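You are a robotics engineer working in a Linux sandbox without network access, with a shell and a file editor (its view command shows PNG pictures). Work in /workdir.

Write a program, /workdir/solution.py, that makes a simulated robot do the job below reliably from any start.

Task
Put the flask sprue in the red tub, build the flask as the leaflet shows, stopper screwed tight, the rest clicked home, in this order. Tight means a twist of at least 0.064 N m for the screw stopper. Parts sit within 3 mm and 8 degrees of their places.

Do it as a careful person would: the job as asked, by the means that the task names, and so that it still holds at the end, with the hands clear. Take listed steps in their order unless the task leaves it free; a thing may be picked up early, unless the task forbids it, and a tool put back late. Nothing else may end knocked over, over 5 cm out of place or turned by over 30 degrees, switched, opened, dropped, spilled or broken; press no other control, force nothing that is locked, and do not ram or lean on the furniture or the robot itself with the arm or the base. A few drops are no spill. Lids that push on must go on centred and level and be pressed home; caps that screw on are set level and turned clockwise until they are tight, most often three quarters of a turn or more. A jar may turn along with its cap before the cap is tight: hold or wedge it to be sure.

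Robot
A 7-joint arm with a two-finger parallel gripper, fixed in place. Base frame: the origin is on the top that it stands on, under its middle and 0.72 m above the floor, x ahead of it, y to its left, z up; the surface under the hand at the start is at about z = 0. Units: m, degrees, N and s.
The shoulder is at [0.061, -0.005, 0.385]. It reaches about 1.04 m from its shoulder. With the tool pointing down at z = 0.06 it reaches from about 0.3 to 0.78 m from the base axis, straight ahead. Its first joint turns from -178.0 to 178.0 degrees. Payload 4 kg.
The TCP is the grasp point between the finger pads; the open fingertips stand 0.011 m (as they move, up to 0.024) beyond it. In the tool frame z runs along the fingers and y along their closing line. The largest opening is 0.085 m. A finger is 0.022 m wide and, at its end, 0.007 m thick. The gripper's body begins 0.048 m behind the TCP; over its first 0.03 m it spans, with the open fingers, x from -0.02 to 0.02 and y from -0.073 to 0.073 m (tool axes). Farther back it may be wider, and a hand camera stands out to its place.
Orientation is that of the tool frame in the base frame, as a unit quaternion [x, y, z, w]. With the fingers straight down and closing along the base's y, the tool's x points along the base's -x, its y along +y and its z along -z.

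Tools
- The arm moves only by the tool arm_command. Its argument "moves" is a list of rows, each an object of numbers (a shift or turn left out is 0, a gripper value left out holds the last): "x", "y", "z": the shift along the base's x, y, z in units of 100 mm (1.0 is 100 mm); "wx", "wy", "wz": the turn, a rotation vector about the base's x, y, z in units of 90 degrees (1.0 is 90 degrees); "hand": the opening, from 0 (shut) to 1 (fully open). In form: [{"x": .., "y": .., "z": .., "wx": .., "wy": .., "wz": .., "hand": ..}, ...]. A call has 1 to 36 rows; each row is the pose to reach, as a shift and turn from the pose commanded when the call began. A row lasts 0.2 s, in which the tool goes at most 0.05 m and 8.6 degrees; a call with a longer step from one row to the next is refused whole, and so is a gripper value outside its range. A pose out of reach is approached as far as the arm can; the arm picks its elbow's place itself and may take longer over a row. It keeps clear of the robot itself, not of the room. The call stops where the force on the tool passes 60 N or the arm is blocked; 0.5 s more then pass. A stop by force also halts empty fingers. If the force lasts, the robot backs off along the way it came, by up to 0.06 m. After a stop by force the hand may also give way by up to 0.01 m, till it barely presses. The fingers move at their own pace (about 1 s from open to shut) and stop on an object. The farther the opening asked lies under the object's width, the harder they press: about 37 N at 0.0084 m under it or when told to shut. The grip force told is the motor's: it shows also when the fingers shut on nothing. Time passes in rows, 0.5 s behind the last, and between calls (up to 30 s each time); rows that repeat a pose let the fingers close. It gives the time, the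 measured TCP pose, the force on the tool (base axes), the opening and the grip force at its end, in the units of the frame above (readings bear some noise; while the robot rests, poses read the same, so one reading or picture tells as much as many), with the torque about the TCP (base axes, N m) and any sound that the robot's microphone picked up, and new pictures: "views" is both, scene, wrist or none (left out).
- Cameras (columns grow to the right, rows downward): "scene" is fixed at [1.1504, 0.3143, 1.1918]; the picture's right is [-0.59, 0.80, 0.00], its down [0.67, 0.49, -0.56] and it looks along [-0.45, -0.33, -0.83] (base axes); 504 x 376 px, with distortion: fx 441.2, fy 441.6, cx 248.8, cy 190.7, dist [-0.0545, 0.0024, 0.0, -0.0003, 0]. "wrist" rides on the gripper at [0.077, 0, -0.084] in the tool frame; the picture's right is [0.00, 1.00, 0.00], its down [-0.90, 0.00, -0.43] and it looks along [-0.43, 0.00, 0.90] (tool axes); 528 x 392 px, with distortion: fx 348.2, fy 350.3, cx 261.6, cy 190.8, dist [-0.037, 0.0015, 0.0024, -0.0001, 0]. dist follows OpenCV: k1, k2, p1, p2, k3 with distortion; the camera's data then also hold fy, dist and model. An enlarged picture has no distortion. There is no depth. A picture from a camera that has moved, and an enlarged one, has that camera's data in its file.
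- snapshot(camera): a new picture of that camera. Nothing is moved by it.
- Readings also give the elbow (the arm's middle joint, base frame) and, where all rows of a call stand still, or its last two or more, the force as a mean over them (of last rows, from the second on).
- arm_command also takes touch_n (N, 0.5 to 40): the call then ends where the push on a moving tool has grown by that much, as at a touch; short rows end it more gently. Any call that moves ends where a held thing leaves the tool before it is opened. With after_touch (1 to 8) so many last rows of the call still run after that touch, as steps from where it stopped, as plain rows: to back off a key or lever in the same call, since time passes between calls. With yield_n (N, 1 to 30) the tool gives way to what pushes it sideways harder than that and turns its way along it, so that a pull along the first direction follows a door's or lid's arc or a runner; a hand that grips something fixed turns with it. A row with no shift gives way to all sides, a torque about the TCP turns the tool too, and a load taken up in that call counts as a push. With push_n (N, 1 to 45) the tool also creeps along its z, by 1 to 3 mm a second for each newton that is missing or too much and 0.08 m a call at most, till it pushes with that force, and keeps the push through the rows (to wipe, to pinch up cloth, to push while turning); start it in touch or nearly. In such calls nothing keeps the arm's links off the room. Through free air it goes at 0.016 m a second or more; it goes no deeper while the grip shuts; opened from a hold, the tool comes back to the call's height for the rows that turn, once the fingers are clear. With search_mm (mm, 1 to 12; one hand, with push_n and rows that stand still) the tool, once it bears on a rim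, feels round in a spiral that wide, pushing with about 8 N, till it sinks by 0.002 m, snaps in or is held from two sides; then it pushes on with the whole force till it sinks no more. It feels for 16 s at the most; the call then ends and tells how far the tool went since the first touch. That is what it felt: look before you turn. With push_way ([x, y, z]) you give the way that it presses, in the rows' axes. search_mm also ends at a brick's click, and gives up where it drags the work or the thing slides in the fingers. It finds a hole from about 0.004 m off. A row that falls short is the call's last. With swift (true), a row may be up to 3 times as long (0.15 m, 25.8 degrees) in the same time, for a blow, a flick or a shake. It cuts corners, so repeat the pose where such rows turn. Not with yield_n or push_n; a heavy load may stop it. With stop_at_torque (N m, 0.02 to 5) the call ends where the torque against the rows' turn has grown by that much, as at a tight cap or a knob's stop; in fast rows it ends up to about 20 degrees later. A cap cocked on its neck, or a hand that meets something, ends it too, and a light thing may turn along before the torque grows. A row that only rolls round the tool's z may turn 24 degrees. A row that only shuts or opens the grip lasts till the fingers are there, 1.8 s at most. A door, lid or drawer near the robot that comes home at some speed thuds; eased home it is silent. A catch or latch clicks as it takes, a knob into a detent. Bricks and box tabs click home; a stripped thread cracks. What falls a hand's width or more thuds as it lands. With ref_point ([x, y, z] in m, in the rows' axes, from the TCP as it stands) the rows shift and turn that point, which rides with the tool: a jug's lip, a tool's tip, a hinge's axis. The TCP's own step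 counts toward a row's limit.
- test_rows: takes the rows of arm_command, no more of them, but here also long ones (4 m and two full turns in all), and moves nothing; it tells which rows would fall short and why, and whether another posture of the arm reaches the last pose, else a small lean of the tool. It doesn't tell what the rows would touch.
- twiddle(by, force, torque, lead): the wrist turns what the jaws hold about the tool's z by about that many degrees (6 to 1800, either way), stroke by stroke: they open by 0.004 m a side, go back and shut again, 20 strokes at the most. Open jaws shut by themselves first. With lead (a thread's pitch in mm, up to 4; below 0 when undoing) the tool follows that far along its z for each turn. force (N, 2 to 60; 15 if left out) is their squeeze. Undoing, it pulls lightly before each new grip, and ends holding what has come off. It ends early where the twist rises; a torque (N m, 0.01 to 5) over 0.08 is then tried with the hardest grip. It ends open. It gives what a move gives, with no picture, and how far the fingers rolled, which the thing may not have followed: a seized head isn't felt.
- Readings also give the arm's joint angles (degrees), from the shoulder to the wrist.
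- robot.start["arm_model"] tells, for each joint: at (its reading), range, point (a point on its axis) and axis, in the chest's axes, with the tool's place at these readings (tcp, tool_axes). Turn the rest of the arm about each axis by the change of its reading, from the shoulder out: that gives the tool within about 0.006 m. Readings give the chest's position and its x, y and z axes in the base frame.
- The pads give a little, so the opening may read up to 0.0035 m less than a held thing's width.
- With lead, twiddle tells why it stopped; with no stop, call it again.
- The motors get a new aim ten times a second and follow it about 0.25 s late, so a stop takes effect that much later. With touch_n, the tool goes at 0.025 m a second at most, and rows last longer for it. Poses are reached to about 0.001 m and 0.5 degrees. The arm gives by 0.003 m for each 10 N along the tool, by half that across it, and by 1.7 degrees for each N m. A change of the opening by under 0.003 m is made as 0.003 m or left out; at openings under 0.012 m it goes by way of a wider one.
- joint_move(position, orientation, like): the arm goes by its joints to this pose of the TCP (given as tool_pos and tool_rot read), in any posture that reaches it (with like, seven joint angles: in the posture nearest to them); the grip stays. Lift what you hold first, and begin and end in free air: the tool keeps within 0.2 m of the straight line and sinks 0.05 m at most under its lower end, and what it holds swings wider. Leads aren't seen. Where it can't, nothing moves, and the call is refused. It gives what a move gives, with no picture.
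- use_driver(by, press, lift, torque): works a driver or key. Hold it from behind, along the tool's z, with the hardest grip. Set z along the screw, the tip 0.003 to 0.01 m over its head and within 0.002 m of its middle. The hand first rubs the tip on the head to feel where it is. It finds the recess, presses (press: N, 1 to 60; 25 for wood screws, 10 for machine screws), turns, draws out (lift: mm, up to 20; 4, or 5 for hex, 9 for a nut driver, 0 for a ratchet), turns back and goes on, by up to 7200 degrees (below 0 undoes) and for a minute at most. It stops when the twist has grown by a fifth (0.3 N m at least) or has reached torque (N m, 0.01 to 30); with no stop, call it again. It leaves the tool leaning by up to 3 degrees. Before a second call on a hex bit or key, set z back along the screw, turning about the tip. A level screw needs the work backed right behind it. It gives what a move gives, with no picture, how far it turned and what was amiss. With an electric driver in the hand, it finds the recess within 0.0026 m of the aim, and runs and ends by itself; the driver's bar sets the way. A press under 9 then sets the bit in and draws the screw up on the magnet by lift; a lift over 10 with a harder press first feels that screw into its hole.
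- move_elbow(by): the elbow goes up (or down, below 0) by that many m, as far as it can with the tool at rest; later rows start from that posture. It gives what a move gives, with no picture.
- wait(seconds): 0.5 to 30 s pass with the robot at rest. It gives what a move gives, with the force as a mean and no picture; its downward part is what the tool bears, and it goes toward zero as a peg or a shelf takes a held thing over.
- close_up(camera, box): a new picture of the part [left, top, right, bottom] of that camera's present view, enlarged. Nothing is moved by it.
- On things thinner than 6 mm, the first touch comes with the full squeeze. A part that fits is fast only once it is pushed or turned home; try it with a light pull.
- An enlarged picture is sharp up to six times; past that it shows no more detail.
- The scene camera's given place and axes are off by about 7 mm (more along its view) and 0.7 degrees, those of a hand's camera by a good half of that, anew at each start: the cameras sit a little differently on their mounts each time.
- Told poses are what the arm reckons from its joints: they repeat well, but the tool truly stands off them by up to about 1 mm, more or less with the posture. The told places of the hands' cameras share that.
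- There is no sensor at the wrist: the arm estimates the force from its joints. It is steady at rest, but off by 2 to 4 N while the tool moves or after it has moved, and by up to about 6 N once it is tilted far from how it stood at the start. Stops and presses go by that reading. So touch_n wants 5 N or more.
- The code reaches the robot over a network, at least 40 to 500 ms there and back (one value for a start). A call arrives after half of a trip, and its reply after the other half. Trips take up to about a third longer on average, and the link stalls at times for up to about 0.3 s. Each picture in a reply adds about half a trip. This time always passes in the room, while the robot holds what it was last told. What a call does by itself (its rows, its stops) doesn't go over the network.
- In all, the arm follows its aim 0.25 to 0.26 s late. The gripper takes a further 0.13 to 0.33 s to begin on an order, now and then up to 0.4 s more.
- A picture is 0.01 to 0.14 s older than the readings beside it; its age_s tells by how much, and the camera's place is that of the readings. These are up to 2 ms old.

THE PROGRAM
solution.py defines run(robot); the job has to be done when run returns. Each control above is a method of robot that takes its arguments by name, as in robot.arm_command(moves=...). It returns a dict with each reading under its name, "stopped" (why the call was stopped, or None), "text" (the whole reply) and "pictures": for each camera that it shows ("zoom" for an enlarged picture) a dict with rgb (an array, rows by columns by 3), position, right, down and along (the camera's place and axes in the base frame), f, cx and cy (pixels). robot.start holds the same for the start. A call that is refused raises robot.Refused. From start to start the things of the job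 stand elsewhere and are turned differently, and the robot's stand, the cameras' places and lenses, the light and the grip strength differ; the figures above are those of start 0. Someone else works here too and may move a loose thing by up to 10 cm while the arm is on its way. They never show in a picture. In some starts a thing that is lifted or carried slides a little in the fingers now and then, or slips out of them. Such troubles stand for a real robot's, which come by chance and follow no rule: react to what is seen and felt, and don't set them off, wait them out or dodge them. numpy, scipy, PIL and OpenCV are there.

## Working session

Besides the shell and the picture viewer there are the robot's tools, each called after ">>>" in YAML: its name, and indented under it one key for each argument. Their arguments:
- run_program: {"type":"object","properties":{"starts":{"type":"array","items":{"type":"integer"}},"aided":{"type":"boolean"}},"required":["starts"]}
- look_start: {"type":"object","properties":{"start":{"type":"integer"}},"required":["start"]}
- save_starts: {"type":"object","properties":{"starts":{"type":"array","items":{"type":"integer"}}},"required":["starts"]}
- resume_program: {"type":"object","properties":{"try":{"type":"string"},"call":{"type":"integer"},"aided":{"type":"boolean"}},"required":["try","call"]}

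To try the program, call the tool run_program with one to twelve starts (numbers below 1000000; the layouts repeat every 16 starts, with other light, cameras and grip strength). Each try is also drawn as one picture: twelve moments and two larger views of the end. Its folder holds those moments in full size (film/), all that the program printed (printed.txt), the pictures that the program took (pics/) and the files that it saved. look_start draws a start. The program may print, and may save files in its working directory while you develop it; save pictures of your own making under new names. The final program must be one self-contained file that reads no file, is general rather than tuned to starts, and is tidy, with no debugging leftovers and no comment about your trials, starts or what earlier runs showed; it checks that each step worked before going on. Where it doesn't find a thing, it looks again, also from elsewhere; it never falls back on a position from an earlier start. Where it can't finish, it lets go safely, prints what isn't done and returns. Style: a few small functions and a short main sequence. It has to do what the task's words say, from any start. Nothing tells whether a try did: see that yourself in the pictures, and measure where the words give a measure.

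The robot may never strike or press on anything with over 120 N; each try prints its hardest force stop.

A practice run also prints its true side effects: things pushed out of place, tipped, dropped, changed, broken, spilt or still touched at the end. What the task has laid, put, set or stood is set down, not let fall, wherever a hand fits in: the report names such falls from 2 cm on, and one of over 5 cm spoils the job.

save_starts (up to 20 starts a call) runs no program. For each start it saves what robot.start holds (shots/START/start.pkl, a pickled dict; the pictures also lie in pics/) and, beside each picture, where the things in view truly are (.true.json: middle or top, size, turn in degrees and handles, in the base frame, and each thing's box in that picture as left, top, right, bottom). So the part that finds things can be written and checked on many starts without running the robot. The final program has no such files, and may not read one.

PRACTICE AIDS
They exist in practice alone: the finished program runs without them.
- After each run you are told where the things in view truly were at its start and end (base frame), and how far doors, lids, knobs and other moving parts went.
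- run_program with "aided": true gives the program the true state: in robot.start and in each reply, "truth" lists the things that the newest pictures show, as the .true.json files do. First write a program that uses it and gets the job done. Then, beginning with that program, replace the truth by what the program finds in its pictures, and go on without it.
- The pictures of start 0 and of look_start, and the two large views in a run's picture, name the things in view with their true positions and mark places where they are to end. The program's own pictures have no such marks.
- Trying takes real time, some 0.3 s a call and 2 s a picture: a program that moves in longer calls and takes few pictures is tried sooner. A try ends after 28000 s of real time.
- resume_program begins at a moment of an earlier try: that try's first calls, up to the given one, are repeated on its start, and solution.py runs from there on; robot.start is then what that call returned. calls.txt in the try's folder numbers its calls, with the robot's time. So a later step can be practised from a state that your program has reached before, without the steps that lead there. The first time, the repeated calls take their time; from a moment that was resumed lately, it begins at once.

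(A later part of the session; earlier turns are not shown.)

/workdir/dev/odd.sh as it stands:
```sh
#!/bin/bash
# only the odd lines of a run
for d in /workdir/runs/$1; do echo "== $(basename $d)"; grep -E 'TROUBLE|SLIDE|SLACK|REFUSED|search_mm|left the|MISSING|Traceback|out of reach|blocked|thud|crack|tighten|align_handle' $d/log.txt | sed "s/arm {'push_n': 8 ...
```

>>> run_program:
  starts: [33,35,36,38,39,40,41,43,44,45,46,47]
  aided: true

```text
start 33: the program ran to its end; ended at 692 s after 397 calls; force stops 0; side effects: none; picture: runs/046_start33/film.png
truly, at the start (base frame, m): flask sprue middle [0.347, -0.108, 0.048], turned -145.0 degrees; red tub top [0.229, -0.268, 0.004], turned -154.0 degrees; flask foot middle [0.903, -0.003, 0.01], turned -88.0 degrees; liner cushion middle [0.761, -0.003, 0.01], turned -1.0 degrees; steel liner middle [0.74, -0.213, 0.085], turned -107.0 degrees; rubber collar middle [0.893, -0.219, 0.005], turned -14.0 degrees; tea strainer middle [0.564, 0.059, 0.019], turned -19.0 degrees; stopper spring middle [0.62, -0.008, 0.01], turned -136.0 degrees; inner cup middle [0.62, -0.245, 0.015], turned 115.0 degrees; small flask shell middle [0.403, -0.213, 0.04], turned -145.0 degrees; neck gasket middle [0.551, -0.034, 0.004], turned -22.0 degrees; screw stopper middle [0.496, 0.063, 0.013], turned 20.0 degrees; pouring button middle [0.42, -0.006, 0.008], turned -74.0 degrees; flask cup middle [0.342, 0.0, 0.026], turned -84.0 degrees; red tub middle [0.229, -0.268, 0.023], turned -154.0 degrees; leaflet middle [0.537, -0.4, 0.133], turned 177.0 degrees
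truly, at the end (base frame, m): flask sprue middle [0.22, -0.245, 0.036], turned -78.0 degrees; red tub top [0.229, -0.268, 0.004], turned -154.0 degrees; flask foot middle [0.903, -0.003, 0.01], turned -88.0 degrees; liner cushion middle [0.761, -0.003, 0.01], turned -1.0 degrees; steel liner middle [0.74, -0.213, 0.085], turned -107.0 degrees; rubber collar middle [0.893, -0.219, 0.005], turned -14.0 degrees; tea strainer middle [0.564, 0.059, 0.019], turned -19.0 degrees; stopper spring middle [0.62, -0.008, 0.01], turned -136.0 degrees; inner cup middle [0.62, -0.245, 0.015], turned 115.0 degrees; small flask shell middle [0.405, -0.177, 0.098], turned -77.0 degrees; neck gasket middle [0.551, -0.034, 0.004], turned -22.0 degrees; screw stopper middle [0.496, 0.063, 0.013], turned 20.0 degrees; pouring button middle [0.42, -0.006, 0.008], turned -74.0 degrees; flask cup middle [0.342, 0.0, 0.026], turned -84.0 degrees; red tub middle [0.229, -0.268, 0.023], turned -154.0 degrees; leaflet middle [0.537, -0.4, 0.133], turned 177.0 degrees
Not finished: the tub is not where it was. Not built in: foot, cushion, liner, collar, strainer, shell, gasket, stopper, spring, button, inner cup, cup.

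start 35: the program ran to its end; ended at 1384 s after 701 calls; force stops 0; side effects: none; picture: runs/046_start35/film.png
truly, at the start (base frame, m): flask sprue middle [0.315, 0.23, 0.216], turned 165.0 degrees; flask foot middle [0.889, 0.233, 0.01], turned -28.0 degrees; liner cushion middle [0.612, 0.166, 0.01], turned -38.0 degrees; steel liner middle [0.665, 0.277, 0.085], turned 26.0 degrees; rubber collar middle [0.761, 0.139, 0.005], turned 116.0 degrees; tea strainer middle [0.752, 0.385, 0.019], turned -53.0 degrees; inner cup middle [0.425, 0.472, 0.015], turned 139.0 degrees; small flask shell middle [0.298, 0.234, 0.098], turned 165.0 degrees; neck gasket middle [0.2, 0.507, 0.004], turned 56.0 degrees; screw stopper middle [0.091, 0.483, 0.013], turned 146.0 degrees; pouring button middle [0.41, 0.163, 0.008], turned -16.0 degrees; flask cup middle [0.269, 0.387, 0.026], turned 94.0 degrees; leaflet middle [0.453, 0.011, 0.133], turned -178.0 degrees
truly, at the end (base frame, m): flask sprue middle [0.124, 0.33, 0.036], turned -104.0 degrees; flask foot middle [0.501, 0.259, 0.016], turned -58.0 degrees; small flask shell middle [0.483, 0.26, 0.112], turned 178.0 degrees; flask cup middle [0.501, 0.259, 0.219], turned 64.0 degrees; leaflet middle [0.453, 0.011, 0.133], turned -178.0 degrees

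start 36: the program ran to its end; ended at 601 s after 302 calls; force stops 0; side effects: none; picture: runs/046_start36/film.png
truly, at the start (base frame, m): flask sprue middle [0.587, -0.184, 0.048], turned 83.0 degrees; flask foot middle [0.733, 0.021, 0.01], turned -83.0 degrees; liner cushion middle [0.574, 0.036, 0.01], turned 175.0 degrees; steel liner middle [0.834, -0.166, 0.085], turned -107.0 degrees; rubber collar middle [0.938, 0.003, 0.005], turned -118.0 degrees; tea strainer middle [0.721, -0.154, 0.019], turned -46.0 degrees; inner cup middle [0.337, -0.089, 0.015], turned 167.0 degrees; small flask shell middle [0.472, -0.154, 0.04], turned 83.0 degrees; neck gasket middle [0.351, -0.002, 0.004], turned 174.0 degrees; screw stopper middle [0.449, -0.005, 0.013], turned 155.0 degrees; pouring button middle [0.267, -0.127, 0.008], turned 62.0 degrees; flask cup middle [0.162, -0.096, 0.026], turned -33.0 degrees
truly, at the end (base frame, m): flask sprue middle [0.882, -0.342, 0.003], turned 95.0 degrees; red tub top [0.212, -0.25, 0.004], turned 163.0 degrees; flask foot middle [0.733, 0.021, 0.01], turned -83.0 degrees; liner cushion middle [0.574, 0.036, 0.01], turned 175.0 degrees; steel liner middle [0.834, -0.166, 0.085], turned -107.0 degrees; rubber collar middle [0.938, 0.003, 0.005], turned -118.0 degrees; tea strainer middle [0.721, -0.154, 0.019], turned -46.0 degrees; stopper spring middle [0.318, -0.158, 0.01], turned 92.0 degrees; inner cup middle [0.337, -0.089, 0.015], turned 167.0 degrees; small flask shell middle [0.369, -0.211, 0.098], turned -76.0 degrees; neck gasket middle [0.351, -0.002, 0.004], turned 174.0 degrees; screw stopper middle [0.449, -0.005, 0.013], turned 155.0 degrees; pouring button middle [0.267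, -0.127, 0.008], turned 62.0 degrees; flask cup middle [0.162, -0.096, 0.026], turned -33.0 degrees
Not finished: the None is not held. Not built in: foot, cushion, liner, collar, strainer, shell, gasket, stopper, spring, button, inner cup, cup.

start 38: the program ran to its end; ended at 707 s after 375 calls; force stops 0; side effects: none; picture: runs/046_start38/film.png
truly, at the start (base frame, m): flask sprue middle [0.415, -0.195, 0.216], turned 153.0 degrees; flask foot middle [0.795, 0.014, 0.01], turned -160.0 degrees; liner cushion middle [0.743, -0.242, 0.01], turned -44.0 degrees; steel liner middle [0.753, -0.136, 0.085], turned 143.0 degrees; rubber collar middle [0.982, -0.031, 0.005], turned -163.0 degrees; tea strainer middle [0.998, -0.171, 0.019], turned -11.0 degrees; stopper spring middle [0.555, -0.231, 0.01], turned -26.0 degrees; inner cup middle [0.44, 0.005, 0.015], turned 80.0 degrees; small flask shell middle [0.4, -0.187, 0.098], turned 153.0 degrees; neck gasket middle [0.556, 0.017, 0.004], turned -48.0 degrees; screw stopper middle [0.304, -0.042, 0.013], turned 43.0 degrees; pouring button middle [0.496, -0.056, 0.008], turned 176.0 degrees; flask cup middle [0.207, -0.056, 0.026], turned -8.0 degrees
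truly, at the end (base frame, m): flask sprue middle [0.206, -0.208, 0.036], turned 123.0 degrees; red tub top [0.221, -0.203, 0.004], turned -159.0 degrees; flask foot middle [0.795, 0.014, 0.01], turned -160.0 degrees; liner cushion middle [0.743, -0.242, 0.01], turned -44.0 degrees; steel liner middle [0.753, -0.136, 0.085], turned 143.0 degrees; rubber collar middle [0.982, -0.031, 0.005], turned -163.0 degrees; tea strainer middle [0.998, -0.171, 0.019], turned -11.0 degrees; inner cup middle [0.44, 0.005, 0.015], turned 80.0 degrees; small flask shell middle [0.4, -0.187, 0.098], turned 153.0 degrees; neck gasket middle [0.556, 0.017, 0.004], turned -48.0 degrees; screw stopper middle [0.304, -0.042, 0.013], turned 43.0 degrees; pouring button middle [0.496, -0.056, 0.008], turned 176.0 degrees; flask cup middle [0.207, -0.056, 0.026], turned -8.0 degrees; red tub middle [0.221, -0.203, 0.023], turned -159.0 degrees
Not finished: the tub is not where it was. Not built in: foot, cushion, liner, collar, strainer, shell, gasket, stopper, spring, button, inner cup, cup.

start 39: the program ran to its end; ended at 1481 s after 698 calls; force stops 0; side effects: none; picture: runs/046_start39/film.png
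truly, at the start (base frame, m): flask sprue middle [0.364, -0.095, 0.048], turned -152.0 degrees; flask foot middle [0.777, 0.015, 0.01], turned -40.0 degrees; liner cushion middle [0.566, 0.047, 0.01], turned 14.0 degrees; steel liner middle [0.82, -0.116, 0.085], turned -8.0 degrees; rubber collar middle [0.988, -0.089, 0.005], turned -29.0 degrees; tea strainer middle [0.895, 0.029, 0.019], turned -36.0 degrees; stopper spring middle [0.572, -0.009, 0.01], turned 64.0 degrees; inner cup middle [0.464, 0.074, 0.015], turned 106.0 degrees; small flask shell middle [0.406, -0.207, 0.04], turned -152.0 degrees; neck gasket middle [0.719, -0.221, 0.004], turned 163.0 degrees; screw stopper middle [0.492, -0.031, 0.013], turned 161.0 degrees; pouring button middle [0.426, -0.015, 0.008], turned 140.0 degrees; flask cup middle [0.237, -0.039, 0.026], turned -95.0 degrees; leaflet middle [0.636, -0.403, 0.133], turned -179.0 degrees
truly, at the end (base frame, m): flask sprue middle [0.214, -0.212, 0.036], turned -61.0 degrees; red tub top [0.211, -0.209, 0.004], turned -175.0 degrees; flask foot middle [0.601, -0.14, 0.016], turned 36.0 degrees; small flask shell middle [0.583, -0.14, 0.112], turned 179.0 degrees; flask cup middle [0.601, -0.14, 0.219], turned -79.0 degrees; leaflet middle [0.636, -0.403, 0.133], turned -179.0 degrees

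start 40: the program ran to its end; ended at 573 s after 336 calls; force stops 0; side effects: none; picture: runs/046_start40/film.png
truly, at the start (base frame, m): flask sprue middle [0.372, -0.015, 0.048], turned 173.0 degrees; red tub top [0.21, -0.207, 0.004], turned 170.0 degrees; flask foot middle [0.675, 0.005, 0.01], turned -110.0 degrees; liner cushion middle [0.919, 0.033, 0.01], turned 76.0 degrees; steel liner middle [0.824, -0.239, 0.085], turned 97.0 degrees; rubber collar middle [0.716, -0.149, 0.005], turned 172.0 degrees; tea strainer middle [0.871, -0.069, 0.019], turned -48.0 degrees; stopper spring middle [0.524, -0.245, 0.01], turned 150.0 degrees; inner cup middle [0.465, 0.045, 0.015], turned -166.0 degrees; small flask shell middle [0.342, -0.131, 0.04], turned 173.0 degrees; neck gasket middle [0.325, 0.021, 0.004], turned 134.0 degrees; screw stopper middle [0.492, -0.143, 0.013], turned 103.0 degrees; pouring button middle [0.576, 0.012, 0.008], turned -115.0 degrees; flask cup middle [0.213, 0.018, 0.026], turned -19.0 degrees; leaflet middle [0.469, -0.402, 0.133], turned 175.0 degrees; red tub middle [0.21, -0.207, 0.023], turned 170.0 degrees
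truly, at the end (base frame, m): flask sprue middle [0.182, -0.201, 0.036], turned -85.0 degrees; red tub top [0.209, -0.207, 0.004], turned 171.0 degrees; flask foot middle [0.675, 0.005, 0.01], turned -110.0 degrees; liner cushion middle [0.919, 0.033, 0.01], turned 76.0 degrees; steel liner middle [0.824, -0.239, 0.085], turned 97.0 degrees; rubber collar middle [0.716, -0.149, 0.005], turned 172.0 degrees; tea strainer middle [0.871, -0.069, 0.019], turned -48.0 degrees; stopper spring middle [0.524, -0.245, 0.01], turned 150.0 degrees; inner cup middle [0.465, 0.045, 0.015], turned -166.0 degrees; small flask shell middle [0.364, -0.155, 0.098], turned -71.0 degrees; neck gasket middle [0.325, 0.021, 0.004], turned 134.0 degrees; screw stopper middle [0.492, -0.143, 0.013], turned 103.0 degrees; pouring button middle [0.576, 0.012, 0.008], turned -115.0 degrees; flask cup middle [0.213, 0.018, 0.026], turned -19.0 degrees; red tub middle [0.209, -0.207, 0.023], turned 171.0 degrees; leaflet middle [0.469, -0.402, 0.133], turned 175.0 degrees
Not finished: the tub is not where it was. Not built in: foot, cushion, liner, collar, strainer, shell, gasket, stopper, spring, button, inner cup, cup.

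start 41: the program ran to its end; ended at 204 s after 160 calls; force stops 5, the hardest at 66 N; side effects: none; picture: runs/046_start41/film.png
truly, at the start (base frame, m): flask sprue middle [0.267, -0.417, 0.048], turned 77.0 degrees; red tub top [0.014, -0.283, 0.004], turned -149.0 degrees; flask foot middle [0.559, -0.534, 0.01], turned 159.0 degrees; liner cushion middle [0.631, -0.686, 0.01], turned -135.0 degrees; steel liner middle [0.371, -0.676, 0.085], turned -137.0 degrees; rubber collar middle [0.454, -0.738, 0.005], turned -61.0 degrees; tea strainer middle [0.411, -0.439, 0.019], turned 94.0 degrees; stopper spring middle [0.353, -0.401, 0.01], turned 93.0 degrees; inner cup middle [0.418, -0.576, 0.015], turned 86.0 degrees; small flask shell middle [0.155, -0.374, 0.04], turned 77.0 degrees; neck gasket middle [0.263, -0.396, 0.004], turned -37.0 degrees; screw stopper middle [0.242, -0.613, 0.013], turned 10.0 degrees; pouring button middle [0.349, -0.271, 0.008], turned 108.0 degrees; flask cup middle [0.236, -0.232, 0.026], turned -67.0 degrees; red tub middle [0.014, -0.283, 0.023], turned -149.0 degrees; leaflet middle [0.109, -0.694, 0.133], turned 136.0 degrees
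truly, at the end (base frame, m): flask sprue middle [0.267, -0.417, 0.048], turned 77.0 degrees; red tub top [0.014, -0.283, 0.004], turned -149.0 degrees; flask foot middle [0.559, -0.534, 0.01], turned 159.0 degrees; liner cushion middle [0.631, -0.686, 0.01], turned -135.0 degrees; steel liner middle [0.371, -0.676, 0.085], turned -137.0 degrees; rubber collar middle [0.454, -0.738, 0.005], turned -61.0 degrees; tea strainer middle [0.411, -0.439, 0.019], turned 94.0 degrees; stopper spring middle [0.353, -0.401, 0.01], turned 93.0 degrees; inner cup middle [0.418, -0.576, 0.015], turned 86.0 degrees; small flask shell middle [0.155, -0.374, 0.04], turned 77.0 degrees; neck gasket middle [0.263, -0.396, 0.004], turned -37.0 degrees; screw stopper middle [0.242, -0.613, 0.013], turned 10.0 degrees; pouring button middle [0.349, -0.271, 0.008], turned 108.0 degrees; flask cup middle [0.236, -0.232, 0.026], turned -67.0 degrees
Not finished: the arm was stopped on its way: the force on the tool passed its limit at 66 N (the readings are from after the stop); the commanded pose is now the measured one. Not built in: foot, cushion, liner, collar, strainer, shell, gasket, stopper, spring, button, inner cup, cup.

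start 43: the program ran to its end; ended at 1429 s after 724 calls; force stops 0; side effects: none; picture: runs/046_start43/film.png
truly, at the start (base frame, m): flask sprue middle [0.159, -0.425, 0.216], turned 114.0 degrees; red tub top [0.054, -0.229, 0.004], turned 149.0 degrees; flask foot middle [0.546, -0.505, 0.01], turned -62.0 degrees; liner cushion middle [0.277, -0.454, 0.01], turned -21.0 degrees; steel liner middle [0.678, -0.594, 0.085], turned -150.0 degrees; rubber collar middle [0.446, -0.637, 0.005], turned -5.0 degrees; tea strainer middle [0.553, -0.703, 0.019], turned -129.0 degrees; stopper spring middle [0.412, -0.398, 0.01], turned -150.0 degrees; inner cup middle [0.414, -0.482, 0.015], turned -59.0 degrees; small flask shell middle [0.151, -0.409, 0.098], turned 114.0 degrees; neck gasket middle [0.347, -0.375, 0.004], turned 51.0 degrees; screw stopper middle [0.234, -0.596, 0.013], turned -97.0 degrees; pouring button middle [0.37, -0.316, 0.008], turned -95.0 degrees; flask cup middle [0.274, -0.259, 0.026], turned -85.0 degrees; leaflet middle [0.055, -0.629, 0.133], turned 137.0 degrees; red tub middle [0.054, -0.229, 0.023], turned 149.0 degrees
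truly, at the end (base frame, m): flask sprue middle [0.054, -0.221, 0.036], turned 84.0 degrees; red tub top [0.054, -0.229, 0.004], turned 149.0 degrees; flask foot middle [0.325, -0.524, 0.016], turned -78.0 degrees; small flask shell middle [0.312, -0.512, 0.112], turned 136.0 degrees; flask cup middle [0.325, -0.524, 0.219], turned -101.0 degrees; leaflet middle [0.055, -0.629, 0.133], turned 137.0 degrees

start 44: the program did not end by itself; ended at 100 s after 62 calls; force stops 0; side effects: none; picture: runs/046_start44/film.png
truly, at the start (base frame, m): flask sprue middle [0.322, 0.45, 0.048], turned 151.0 degrees; red tub top [0.126, 0.234, 0.004], turned 139.0 degrees; flask foot middle [0.281, 0.606, 0.01], turned -128.0 degrees; liner cushion middle [0.494, 0.514, 0.01], turned -51.0 degrees; steel liner middle [0.455, 0.631, 0.085], turned 34.0 degrees; rubber collar middle [0.495, 0.77, 0.005], turned -33.0 degrees; tea strainer middle [0.538, 0.565, 0.019], turned -99.0 degrees; stopper spring middle [0.315, 0.522, 0.01], turned -107.0 degrees; inner cup middle [0.176, 0.437, 0.015], turned -130.0 degrees; small flask shell middle [0.251, 0.354, 0.04], turned 151.0 degrees; neck gasket middle [0.407, 0.363, 0.004], turned -76.0 degrees; screw stopper middle [0.241, 0.491, 0.013], turned -64.0 degrees; pouring button middle [0.1, 0.476, 0.008], turned 39.0 degrees; flask cup middle [0.037, 0.343, 0.026], turned -155.0 degrees; leaflet middle [0.582, 0.311, 0.133], turned -130.0 degrees
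truly, at the end (base frame, m): flask sprue middle [0.322, 0.45, 0.048], turned 151.0 degrees; red tub top [0.126, 0.234, 0.004], turned 139.0 degrees; flask foot middle [0.281, 0.606, 0.01], turned -128.0 degrees; liner cushion middle [0.494, 0.514, 0.01], turned -51.0 degrees; steel liner middle [0.455, 0.631, 0.085], turned 34.0 degrees; rubber collar middle [0.495, 0.77, 0.005], turned -33.0 degrees; tea strainer middle [0.538, 0.565, 0.019], turned -99.0 degrees; stopper spring middle [0.315, 0.522, 0.01], turned -107.0 degrees; inner cup middle [0.176, 0.437, 0.015], turned -130.0 degrees; small flask shell middle [0.251, 0.354, 0.04], turned 151.0 degrees; neck gasket middle [0.407, 0.363, 0.004], turned -76.0 degrees; screw stopper middle [0.241, 0.491, 0.013], turned -64.0 degrees; pouring button middle [0.1, 0.476, 0.008], turned 39.0 degrees; flask cup middle [0.037, 0.343, 0.026], turned -155.0 degrees; leaflet middle [0.582, 0.311, 0.133], turned -130.0 degrees

start 45: the program ran to its end; ended at 163 s after 100 calls; force stops 0; side effects: none; picture: runs/046_start45/film.png
truly, at the start (base frame, m): flask sprue middle [0.402, -0.177, 0.216], turned 165.0 degrees; red tub top [0.231, -0.195, 0.004], turned 180.0 degrees; flask foot middle [0.594, 0.056, 0.01], turned 74.0 degrees; liner cushion middle [0.466, -0.024, 0.01], turned 95.0 degrees; steel liner middle [0.905, -0.34, 0.085], turned 174.0 degrees; rubber collar middle [0.771, -0.139, 0.005], turned -66.0 degrees; tea strainer middle [0.943, -0.014, 0.019], turned 125.0 degrees; stopper spring middle [0.172, -0.03, 0.01], turned 23.0 degrees; inner cup middle [0.303, 0.047, 0.015], turned -159.0 degrees; small flask shell middle [0.385, -0.173, 0.098], turned 165.0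 degrees; neck gasket middle [0.524, -0.219, 0.004], turned 52.0 degrees; screw stopper middle [0.691, -0.058, 0.013], turned -33.0 degrees; pouring button middle [0.545, -0.057, 0.008], turned -121.0 degrees; flask cup middle [0.362, -0.041, 0.026], turned -175.0 degrees
truly, at the end (base frame, m): flask sprue middle [0.402, -0.177, 0.216], turned 165.0 degrees; red tub top [0.231, -0.195, 0.004], turned 180.0 degrees; flask foot middle [0.594, 0.056, 0.01], turned 74.0 degrees; liner cushion middle [0.466, -0.024, 0.01], turned 95.0 degrees; steel liner middle [0.905, -0.34, 0.085], turned 174.0 degrees; rubber collar middle [0.771, -0.139, 0.005], turned -66.0 degrees; tea strainer middle [0.943, -0.014, 0.019], turned 125.0 degrees; stopper spring middle [0.172, -0.03, 0.01], turned 23.0 degrees; inner cup middle [0.303, 0.047, 0.015], turned -159.0 degrees; small flask shell middle [0.385, -0.173, 0.098], turned 165.0 degrees; neck gasket middle [0.524, -0.219, 0.004], turned 52.0 degrees; screw stopper middle [0.691, -0.058, 0.013], turned -33.0 degrees; pouring button middle [0.545, -0.057, 0.008], turned -121.0 degrees; flask cup middle [0.362, -0.041, 0.026], turned -175.0 degrees
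Not finished: the arm was stopped on its way: out of reach. Not built in: foot, cushion, liner, collar, strainer, shell, gasket, stopper, spring, button, inner cup, cup.

start 46: the program ran to its end; ended at 1454 s after 690 calls; force stops 0; side effects: none; picture: runs/046_start46/film.png
truly, at the start (base frame, m): flask sprue middle [0.391, 0.331, 0.048], turned -175.0 degrees; red tub top [0.225, 0.253, 0.004], turned 176.0 degrees; flask foot middle [0.735, 0.391, 0.01], turned -123.0 degrees; liner cushion middle [0.557, 0.354, 0.01], turned 143.0 degrees; steel liner middle [0.892, 0.376, 0.085], turned 126.0 degrees; rubber collar middle [0.683, 0.159, 0.005], turned 163.0 degrees; tea strainer middle [0.704, 0.269, 0.019], turned -112.0 degrees; stopper spring middle [0.711, 0.485, 0.01], turned -89.0 degrees; inner cup middle [0.321, 0.394, 0.015], turned -62.0 degrees; small flask shell middle [0.386, 0.211, 0.04], turned -175.0 degrees; neck gasket middle [0.422, 0.37, 0.004], turned 159.0 degrees; screw stopper middle [0.608, 0.447, 0.013], turned 52.0 degrees; pouring button middle [0.368, 0.458, 0.008], turned 91.0 degrees; flask cup middle [0.193, 0.423, 0.026], turned 81.0 degrees; leaflet middle [0.595, -0.005, 0.133], turned -179.0 degrees; red tub middle [0.225, 0.253, 0.023], turned 176.0 degrees
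truly, at the end (base frame, m): flask sprue middle [0.225, 0.25, 0.036], turned 59.0 degrees; red tub top [0.225, 0.253, 0.004], turned 176.0 degrees; flask foot middle [0.601, 0.259, 0.016], turned -64.0 degrees; small flask shell middle [0.583, 0.26, 0.112], turned 179.0 degrees; flask cup middle [0.601, 0.259, 0.219], turned 37.0 degrees; leaflet middle [0.595, -0.005, 0.133], turned -179.0 degrees

start 47: the program ran to its end; ended at 1454 s after 730 calls; force stops 0; side effects: none; picture: runs/046_start47/film.png
truly, at the start (base frame, m): flask sprue middle [0.307, -0.114, 0.048], turned -119.0 degrees; flask foot middle [0.769, -0.036, 0.01], turned -8.0 degrees; liner cushion middle [0.455, -0.011, 0.01], turned 106.0 degrees; steel liner middle [0.739, -0.179, 0.085], turned -113.0 degrees; rubber collar middle [0.896, -0.012, 0.005], turned 172.0 degrees; tea strainer middle [0.894, 0.06, 0.019], turned 157.0 degrees; stopper spring middle [0.611, 0.052, 0.01], turned -97.0 degrees; inner cup middle [0.438, 0.072, 0.015], turned 29.0 degrees; small flask shell middle [0.404, -0.185, 0.04], turned -119.0 degrees; neck gasket middle [0.575, -0.25, 0.004], turned -72.0 degrees; screw stopper middle [0.609, -0.013, 0.013], turned -62.0 degrees; pouring button middle [0.348, 0.019, 0.008], turned -138.0 degrees; flask cup middle [0.233, -0.037, 0.026], turned 177.0 degrees; leaflet middle [0.65, -0.409, 0.133], turned 177.0 degrees; red tub middle [0.206, -0.231, 0.023], turned -176.0 degrees
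truly, at the end (base frame, m): flask sprue middle [0.205, -0.235, 0.036], turned 122.0 degrees; red tub top [0.206, -0.231, 0.004], turned -176.0 degrees; flask foot middle [0.601, -0.14, 0.016], turned -160.0 degrees; small flask shell middle [0.583, -0.14, 0.112], turned -180.0 degrees; flask cup middle [0.601, -0.14, 0.219], turned -168.0 degrees; leaflet middle [0.65, -0.409, 0.133], turned 177.0 degrees
```

```bash
cd /workdir
for s in 41 44 45; do echo "== $s"; grep -v STATE runs/046_start$s/log.txt | sed 's/  */ /g' | cut -c1-200 | head -14; done; tail -5 runs/046_start44/printed.txt; tail -3 runs/046_start44/calls.txt
```

```text
== 41
 0 0 survey
 29 40 joi (-298.8 -416.6 427.4) F [0.5, 1.0, -0.4] w85.2 stops so far: 1, the hardest at 60 N stopped: the force on the tool passed its limit at 60 N (the readings are from after the stop); the comma
 29 40 !! TROUBLE in survey : the arm was stopped on its way: the force on the tool passed its limit at 60 N (the readings are from after the stop); the commanded pose is now the measured one w85.2 sq
 29 40 recover
 30 40 arm (-299.3 -415.2 426.7) F [0.5, 1.7, 0.4] w85.2 stops so far: 1, the hardest at 60 N
 31 41 arm (-299.6 -415.0 477.1) F [-0.8, -0.3, -1.2] w85.2 stops so far: 1, the hardest at 60 N
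 31 41 survey
 32 42 arm (-299.2 -414.9 476.6) F [1.2, 0.8, 0.6] w85.2 stops so far: 1, the hardest at 60 N
 33 44 joi (-54.8 -568.7 478.5) F [-0.7, 0.0, -1.3] w85.2 stops so far: 1, the hardest at 60 N
 34 46 joi (249.7 -580.0 476.6) F [-0.4, 0.5, -0.6] w85.2 stops so far: 1, the hardest at 60 N
 35 48 arm (247.1 -580.2 420.6) F [0.1, -0.7, -0.6] w85.2 stops so far: 1, the hardest at 60 N
 37 49 arm (247.2 -580.0 420.5) F [0.1, -0.5, -1.0] w85.2 stops so far: 1, the hardest at 60 N
 38 51 joi (61.1 -719.3 421.2) F [-0.6, -0.9, 0.7] w85.2 stops so far: 1, the hardest at 60 N
 39 52 arm (59.4 -720.3 419.6) F [-0.2, 1.0, 0.0] w85.2 stops so far: 1, the hardest at 60 N
== 44
 0 0 survey
 62 100 calibrated (380.5 461.3 0.0)y45 -> (381.3 466.7 0.0)y45 45.0 (-6.0 -1.2 -6.2 8.3 5.0 -1.7)
== 45
 0 0 survey
 61 89 calibrated (595.6 -142.0 0.0)y0 -> (599.1 -139.9 0.0)y0 0.2 (0.4 -0.5 2.5 2.1 -1.9 -13.6)
 61 89 found 9 views; shell(400.3 -175.8 0.0)y0 gasket MISSING
 70 132 REFUSED joint_move it found no way there; nothing moved
 76 145 REFUSED joint_move it found no way there; nothing moved
 77 147 REFUSED joint_move it found no way there; nothing moved
 78 149 arm (100.7 -57.3 744.0) F [-0.8, 0.7, 3.2] w85.1 out of reach, approached as far as the arm can: row 4 (row 4: the arm would meet the robot's body; short by 0.017 m and 3.0 degree
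 78 149 !! TROUBLE in survey : the arm was stopped on its way: out of reach w85.1 sq0
 78 149 recover
 80 151 arm (100.9 -57.6 745.7) F [-0.9, 0.8, 2.9] w85.1 out of reach, approached as far as the arm can: row 1 (row 1: the arm would meet the robot's body; short by 0.023 m and 0.0 degree
 80 151 survey
 80 151 REFUSED joint_move it found no way there; nothing moved
 81 153 arm (100.5 -38.4 730.7) F [-0.3, 0.4, 2.4] w85.1 out of reach, approached as far as the arm can: row 5 (row 5: joint 6 at its end (1 is at the shoulder); short by 0.004 m and 4.0 
 81 153 !! TROUBLE in survey : the arm was stopped on its way: out of reach w85.1 sq0
60 98.4 s joint_move
61 99.5 s arm_command
62 99.7 s close_up
```

```bash
cd /workdir && for s in 33 36 38 40; do echo "== $s"; awk '/pry_sprue$|pry_sprue /,0' runs/046_start$s/log.txt | grep -v -E 'STATE|fit#|locate' | sed 's/  */ /g' | cut -c1-170 | head -12; done; W=150 dev/odd.sh '046_start{35,39,43,46,47}' ; for s in 35 39 43 46 47; do W=140 dev/odd.sh 046_start$s | grep -v -E 'tighten|align_h|sq0$'; done
```

```text
== 33
 93 166 pry_sprue 102 -1
102 181 arm (400.3 -156.5 213.3) F [-2.3, -2.1, 1.4] w13.6 touch
106 185 arm (400.6 -156.0 213.3) F [-1.1, -2.0, 6.6] w8.3 heard: pop
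107 187 put_in_tub
118 198 !! TROUBLE in put_in_tub : the tub is not where it was w8.3 sq38
118 198 survey
159 249 found 9 views; shell MISSING spring(622.8 -6.4 0.0)y0
174 286 REFUSED joint_move it found no way there; nothing moved
179 296 found 13 views; shell(403.9 -161.3 0.0)y0 spring(622.8 -6.4 0.0)y0
179 296 remove_sprue
179 296 put_in_tub
191 330 !! TROUBLE in put_in_tub : the tub is not where it was w8.3 sq38
== 36
100 222 pry_sprue 104.9 -1
109 240 arm (364.0 -190.7 213.5) F [-0.7, -0.8, 1.3] w13.6 touch
113 245 arm (364.0 -190.0 213.7) F [-0.2, -2.2, 4.8] w8.4 heard: pop
114 247 put_in_tub
124 259 !! TROUBLE in put_in_tub : the tub is not where it was w8.4 sq38
124 259 survey
146 297 ~SLIDE sprue arm_command by(tool) (-0.1 0.1 3.4) by(base) (1.3 -0.5 -3.2) tilt 1 50 z622 w8.0 sq38
169 335 found 9 views; shell(367.3 -192.6 0.0)y0 gasket(354.0 -0.9 0.0)y0 spring(549.7 105.0 0.0)y0
169 335 remove_sprue
169 335 put_in_tub
179 367 !! TROUBLE in put_in_tub : the tub is not where it was w8.0 sq38
179 367 survey
== 38
 76 144 pry_sprue 152.9 -1
 85 159 arm (412.2 -192.4 213.6) F [-0.1, 0.1, 2.3] w13.9 touch
 89 163 arm (412.1 -193.1 213.8) F [-0.9, 0.0, 7.1] w8.3 heard: pop
 90 165 put_in_tub
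100 175 !! TROUBLE in put_in_tub : the tub is not where it was w8.3 sq22
100 175 survey
144 239 found 9 views; shell(415.9 -194.2 0.0)y0 stopper(830.3 -307.5 0.0)y0 cup(684.2 -325.3 0.0)y0
144 239 remove_sprue
144 239 put_in_tub
154 269 !! TROUBLE in put_in_tub : the tub is not where it was w8.3 sq22
154 269 survey
198 332 found 9 views; shell(415.4 -194.1 0.0)y0 stopper(830.8 -307.2 0.0)y0 cup MISSING
== 40
 93 178 pry_sprue 110.1 -1
102 193 arm (356.4 -135.4 213.4) F [1.2, 0.1, 1.7] w14.0 touch
106 201 arm (356.9 -134.6 213.3) F [0.3, -1.5, 8.0] w8.4 heard: pop
107 203 put_in_tub
118 217 !! TROUBLE in put_in_tub : the tub is not where it was w8.4 sq22
118 217 survey
158 268 found 9 views; shell(356.3 -140.4 0.0)y0 gasket(396.0 31.0 0.0)y0
158 268 remove_sprue
158 268 put_in_tub
170 300 !! TROUBLE in put_in_tub : the tub is not where it was w8.4 sq22
170 300 survey
202 340 REFUSED joint_move it found no way there; nothing moved
== 046_start{35,39,43,46,47}
== 046_start35
 91 174 ~SLIDE sprue arm_command by(tool) (3.0 0.1 6.8) by(base) (0.2 0.4 -7.4) tilt 1 1 z228 w8.1 sq19
132 244 !! TROUBLE in pick_up : the foot is not held w1.9 sq1
393 725 ~SLIDE shell arm_command by(tool) (-2.0 -0.3 -0.6) by(base) (-1.3 -1.5 0.6) tilt 0 1 z112 w50.7 sq32
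395 729 ~SLIDE shell arm_command by(tool) (2.5 -0.0 -0.3) by(base) (1.2 2.1 0.3) tilt 1 0 z112 w50.7 sq31
689 1358 ~SLIDE cup arm_command by(tool) (-0.8 0.3 -3.6) by(base) (-0.6 -0.6 3.6) tilt 0 0 z219 w69.2 sq23
== 046_start39
390 795 ~SLIDE shell arm_command by(tool) (-1.3 -0.8 -1.4) by(base) (0.0 1.5 1.4) tilt 0 0 z112 w50.4 sq36
599 1280 ~SLIDE button arm_command by(tool) (-0.5 -0.4 -2.2) by(base) (-0.4 0.5 2.2) tilt 0 1 z228 w21.6 sq18
686 1453 ~SLIDE cup arm_command by(tool) (-0.8 0.3 -8.0) by(base) (-0.9 -0.0 8.0) tilt 0 0 z219 w68.8 sq18
== 046_start43
360 651 ~SLIDE shell arm_command by(tool) (-1.6 0.2 -2.1) by(base) (0.2 1.6 2.1) tilt 0 0 z112 w50.7 sq27
625 1233 ~SLIDE button arm_command by(tool) (-0.7 0.1 -1.9) by(base) (-0.4 0.6 1.9) tilt 0 0 z228 w22.1 sq19
== 046_start46
 77 152 REFUSED joint_move it found no way there; nothing moved
181 351 ~SLACK cushion 7.5
182 353 ~SLACK cushion 7.4
183 356 ~SLACK cushion 7.8
184 357 ~SLACK cushion 7.7
186 359 ~SLACK cushion 7.4
187 360 ~SLACK cushion 7.6
357 715 ~SLIDE shell arm_command by(tool) (-1.7 1.2 -1.3) by(base) (0.2 -2.1 1.3) tilt 0 0 z112 w51.1 sq26
677 1427 ~SLIDE cup arm_command by(tool) (-1.4 -0.8 -4.8) by(base) (-1.6 -0.1 4.8) tilt 0 0 z219 w68.6 sq17
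== 046_start47
 79 152 ~SLIDE shell arm_command by(tool) (-4.7 -1.3 13.6) by(base) (-3.4 3.6 -13.6) tilt 81 72 z247 w50.7 sq37grep: /workdir/runs/046_start{35,39,43,46,47}/log.txt: No such file or directory
```

```bash
cd /workdir && ls runs/046_start41 runs/046_start41/pics | head -40 | tr '\n' ' '; cat runs/046_start44/printed.txt | head; cat runs/046_start41/pics/$(ls runs/046_start41/pics | grep zoom | grep json | head -1) | head -c 900
```

```text
runs/046_start41: calls.txt film film.png log.txt pics printed.txt solution.py  runs/046_start41/pics: 000_scene.json 000_scene.png 000_wrist.json 000_wrist.png 005_zoom.json 005_zoom.png 009_zoom.json 009_zoom.png 016_zoom.json 016_zoom.png 020_zoom.json 020_zoom.png 027_zoom.json 027_zoom.png 033_zoom.json 033_zoom.png 044_zoom.json 044_zoom.png 049_zoom.json 049_zoom.png 055_zoom.json 055_zoom.png 060_zoom.json 060_zoom.png 066_zoom.json 066_zoom.png 072_zoom.json 072_zoom.png 083_zoom.json 083_zoom.png {"position": [0.262, -0.6205, 0.5258], "right": [-0.949, -0.3151, 0.0012], "down": [-0.3137, 0.945, 0.0936], "along": [-0.0307, 0.0885, -0.9956], "f": 335.6, "cx": 261.3, "cy": 193.5, "age_s": 0.043}
```

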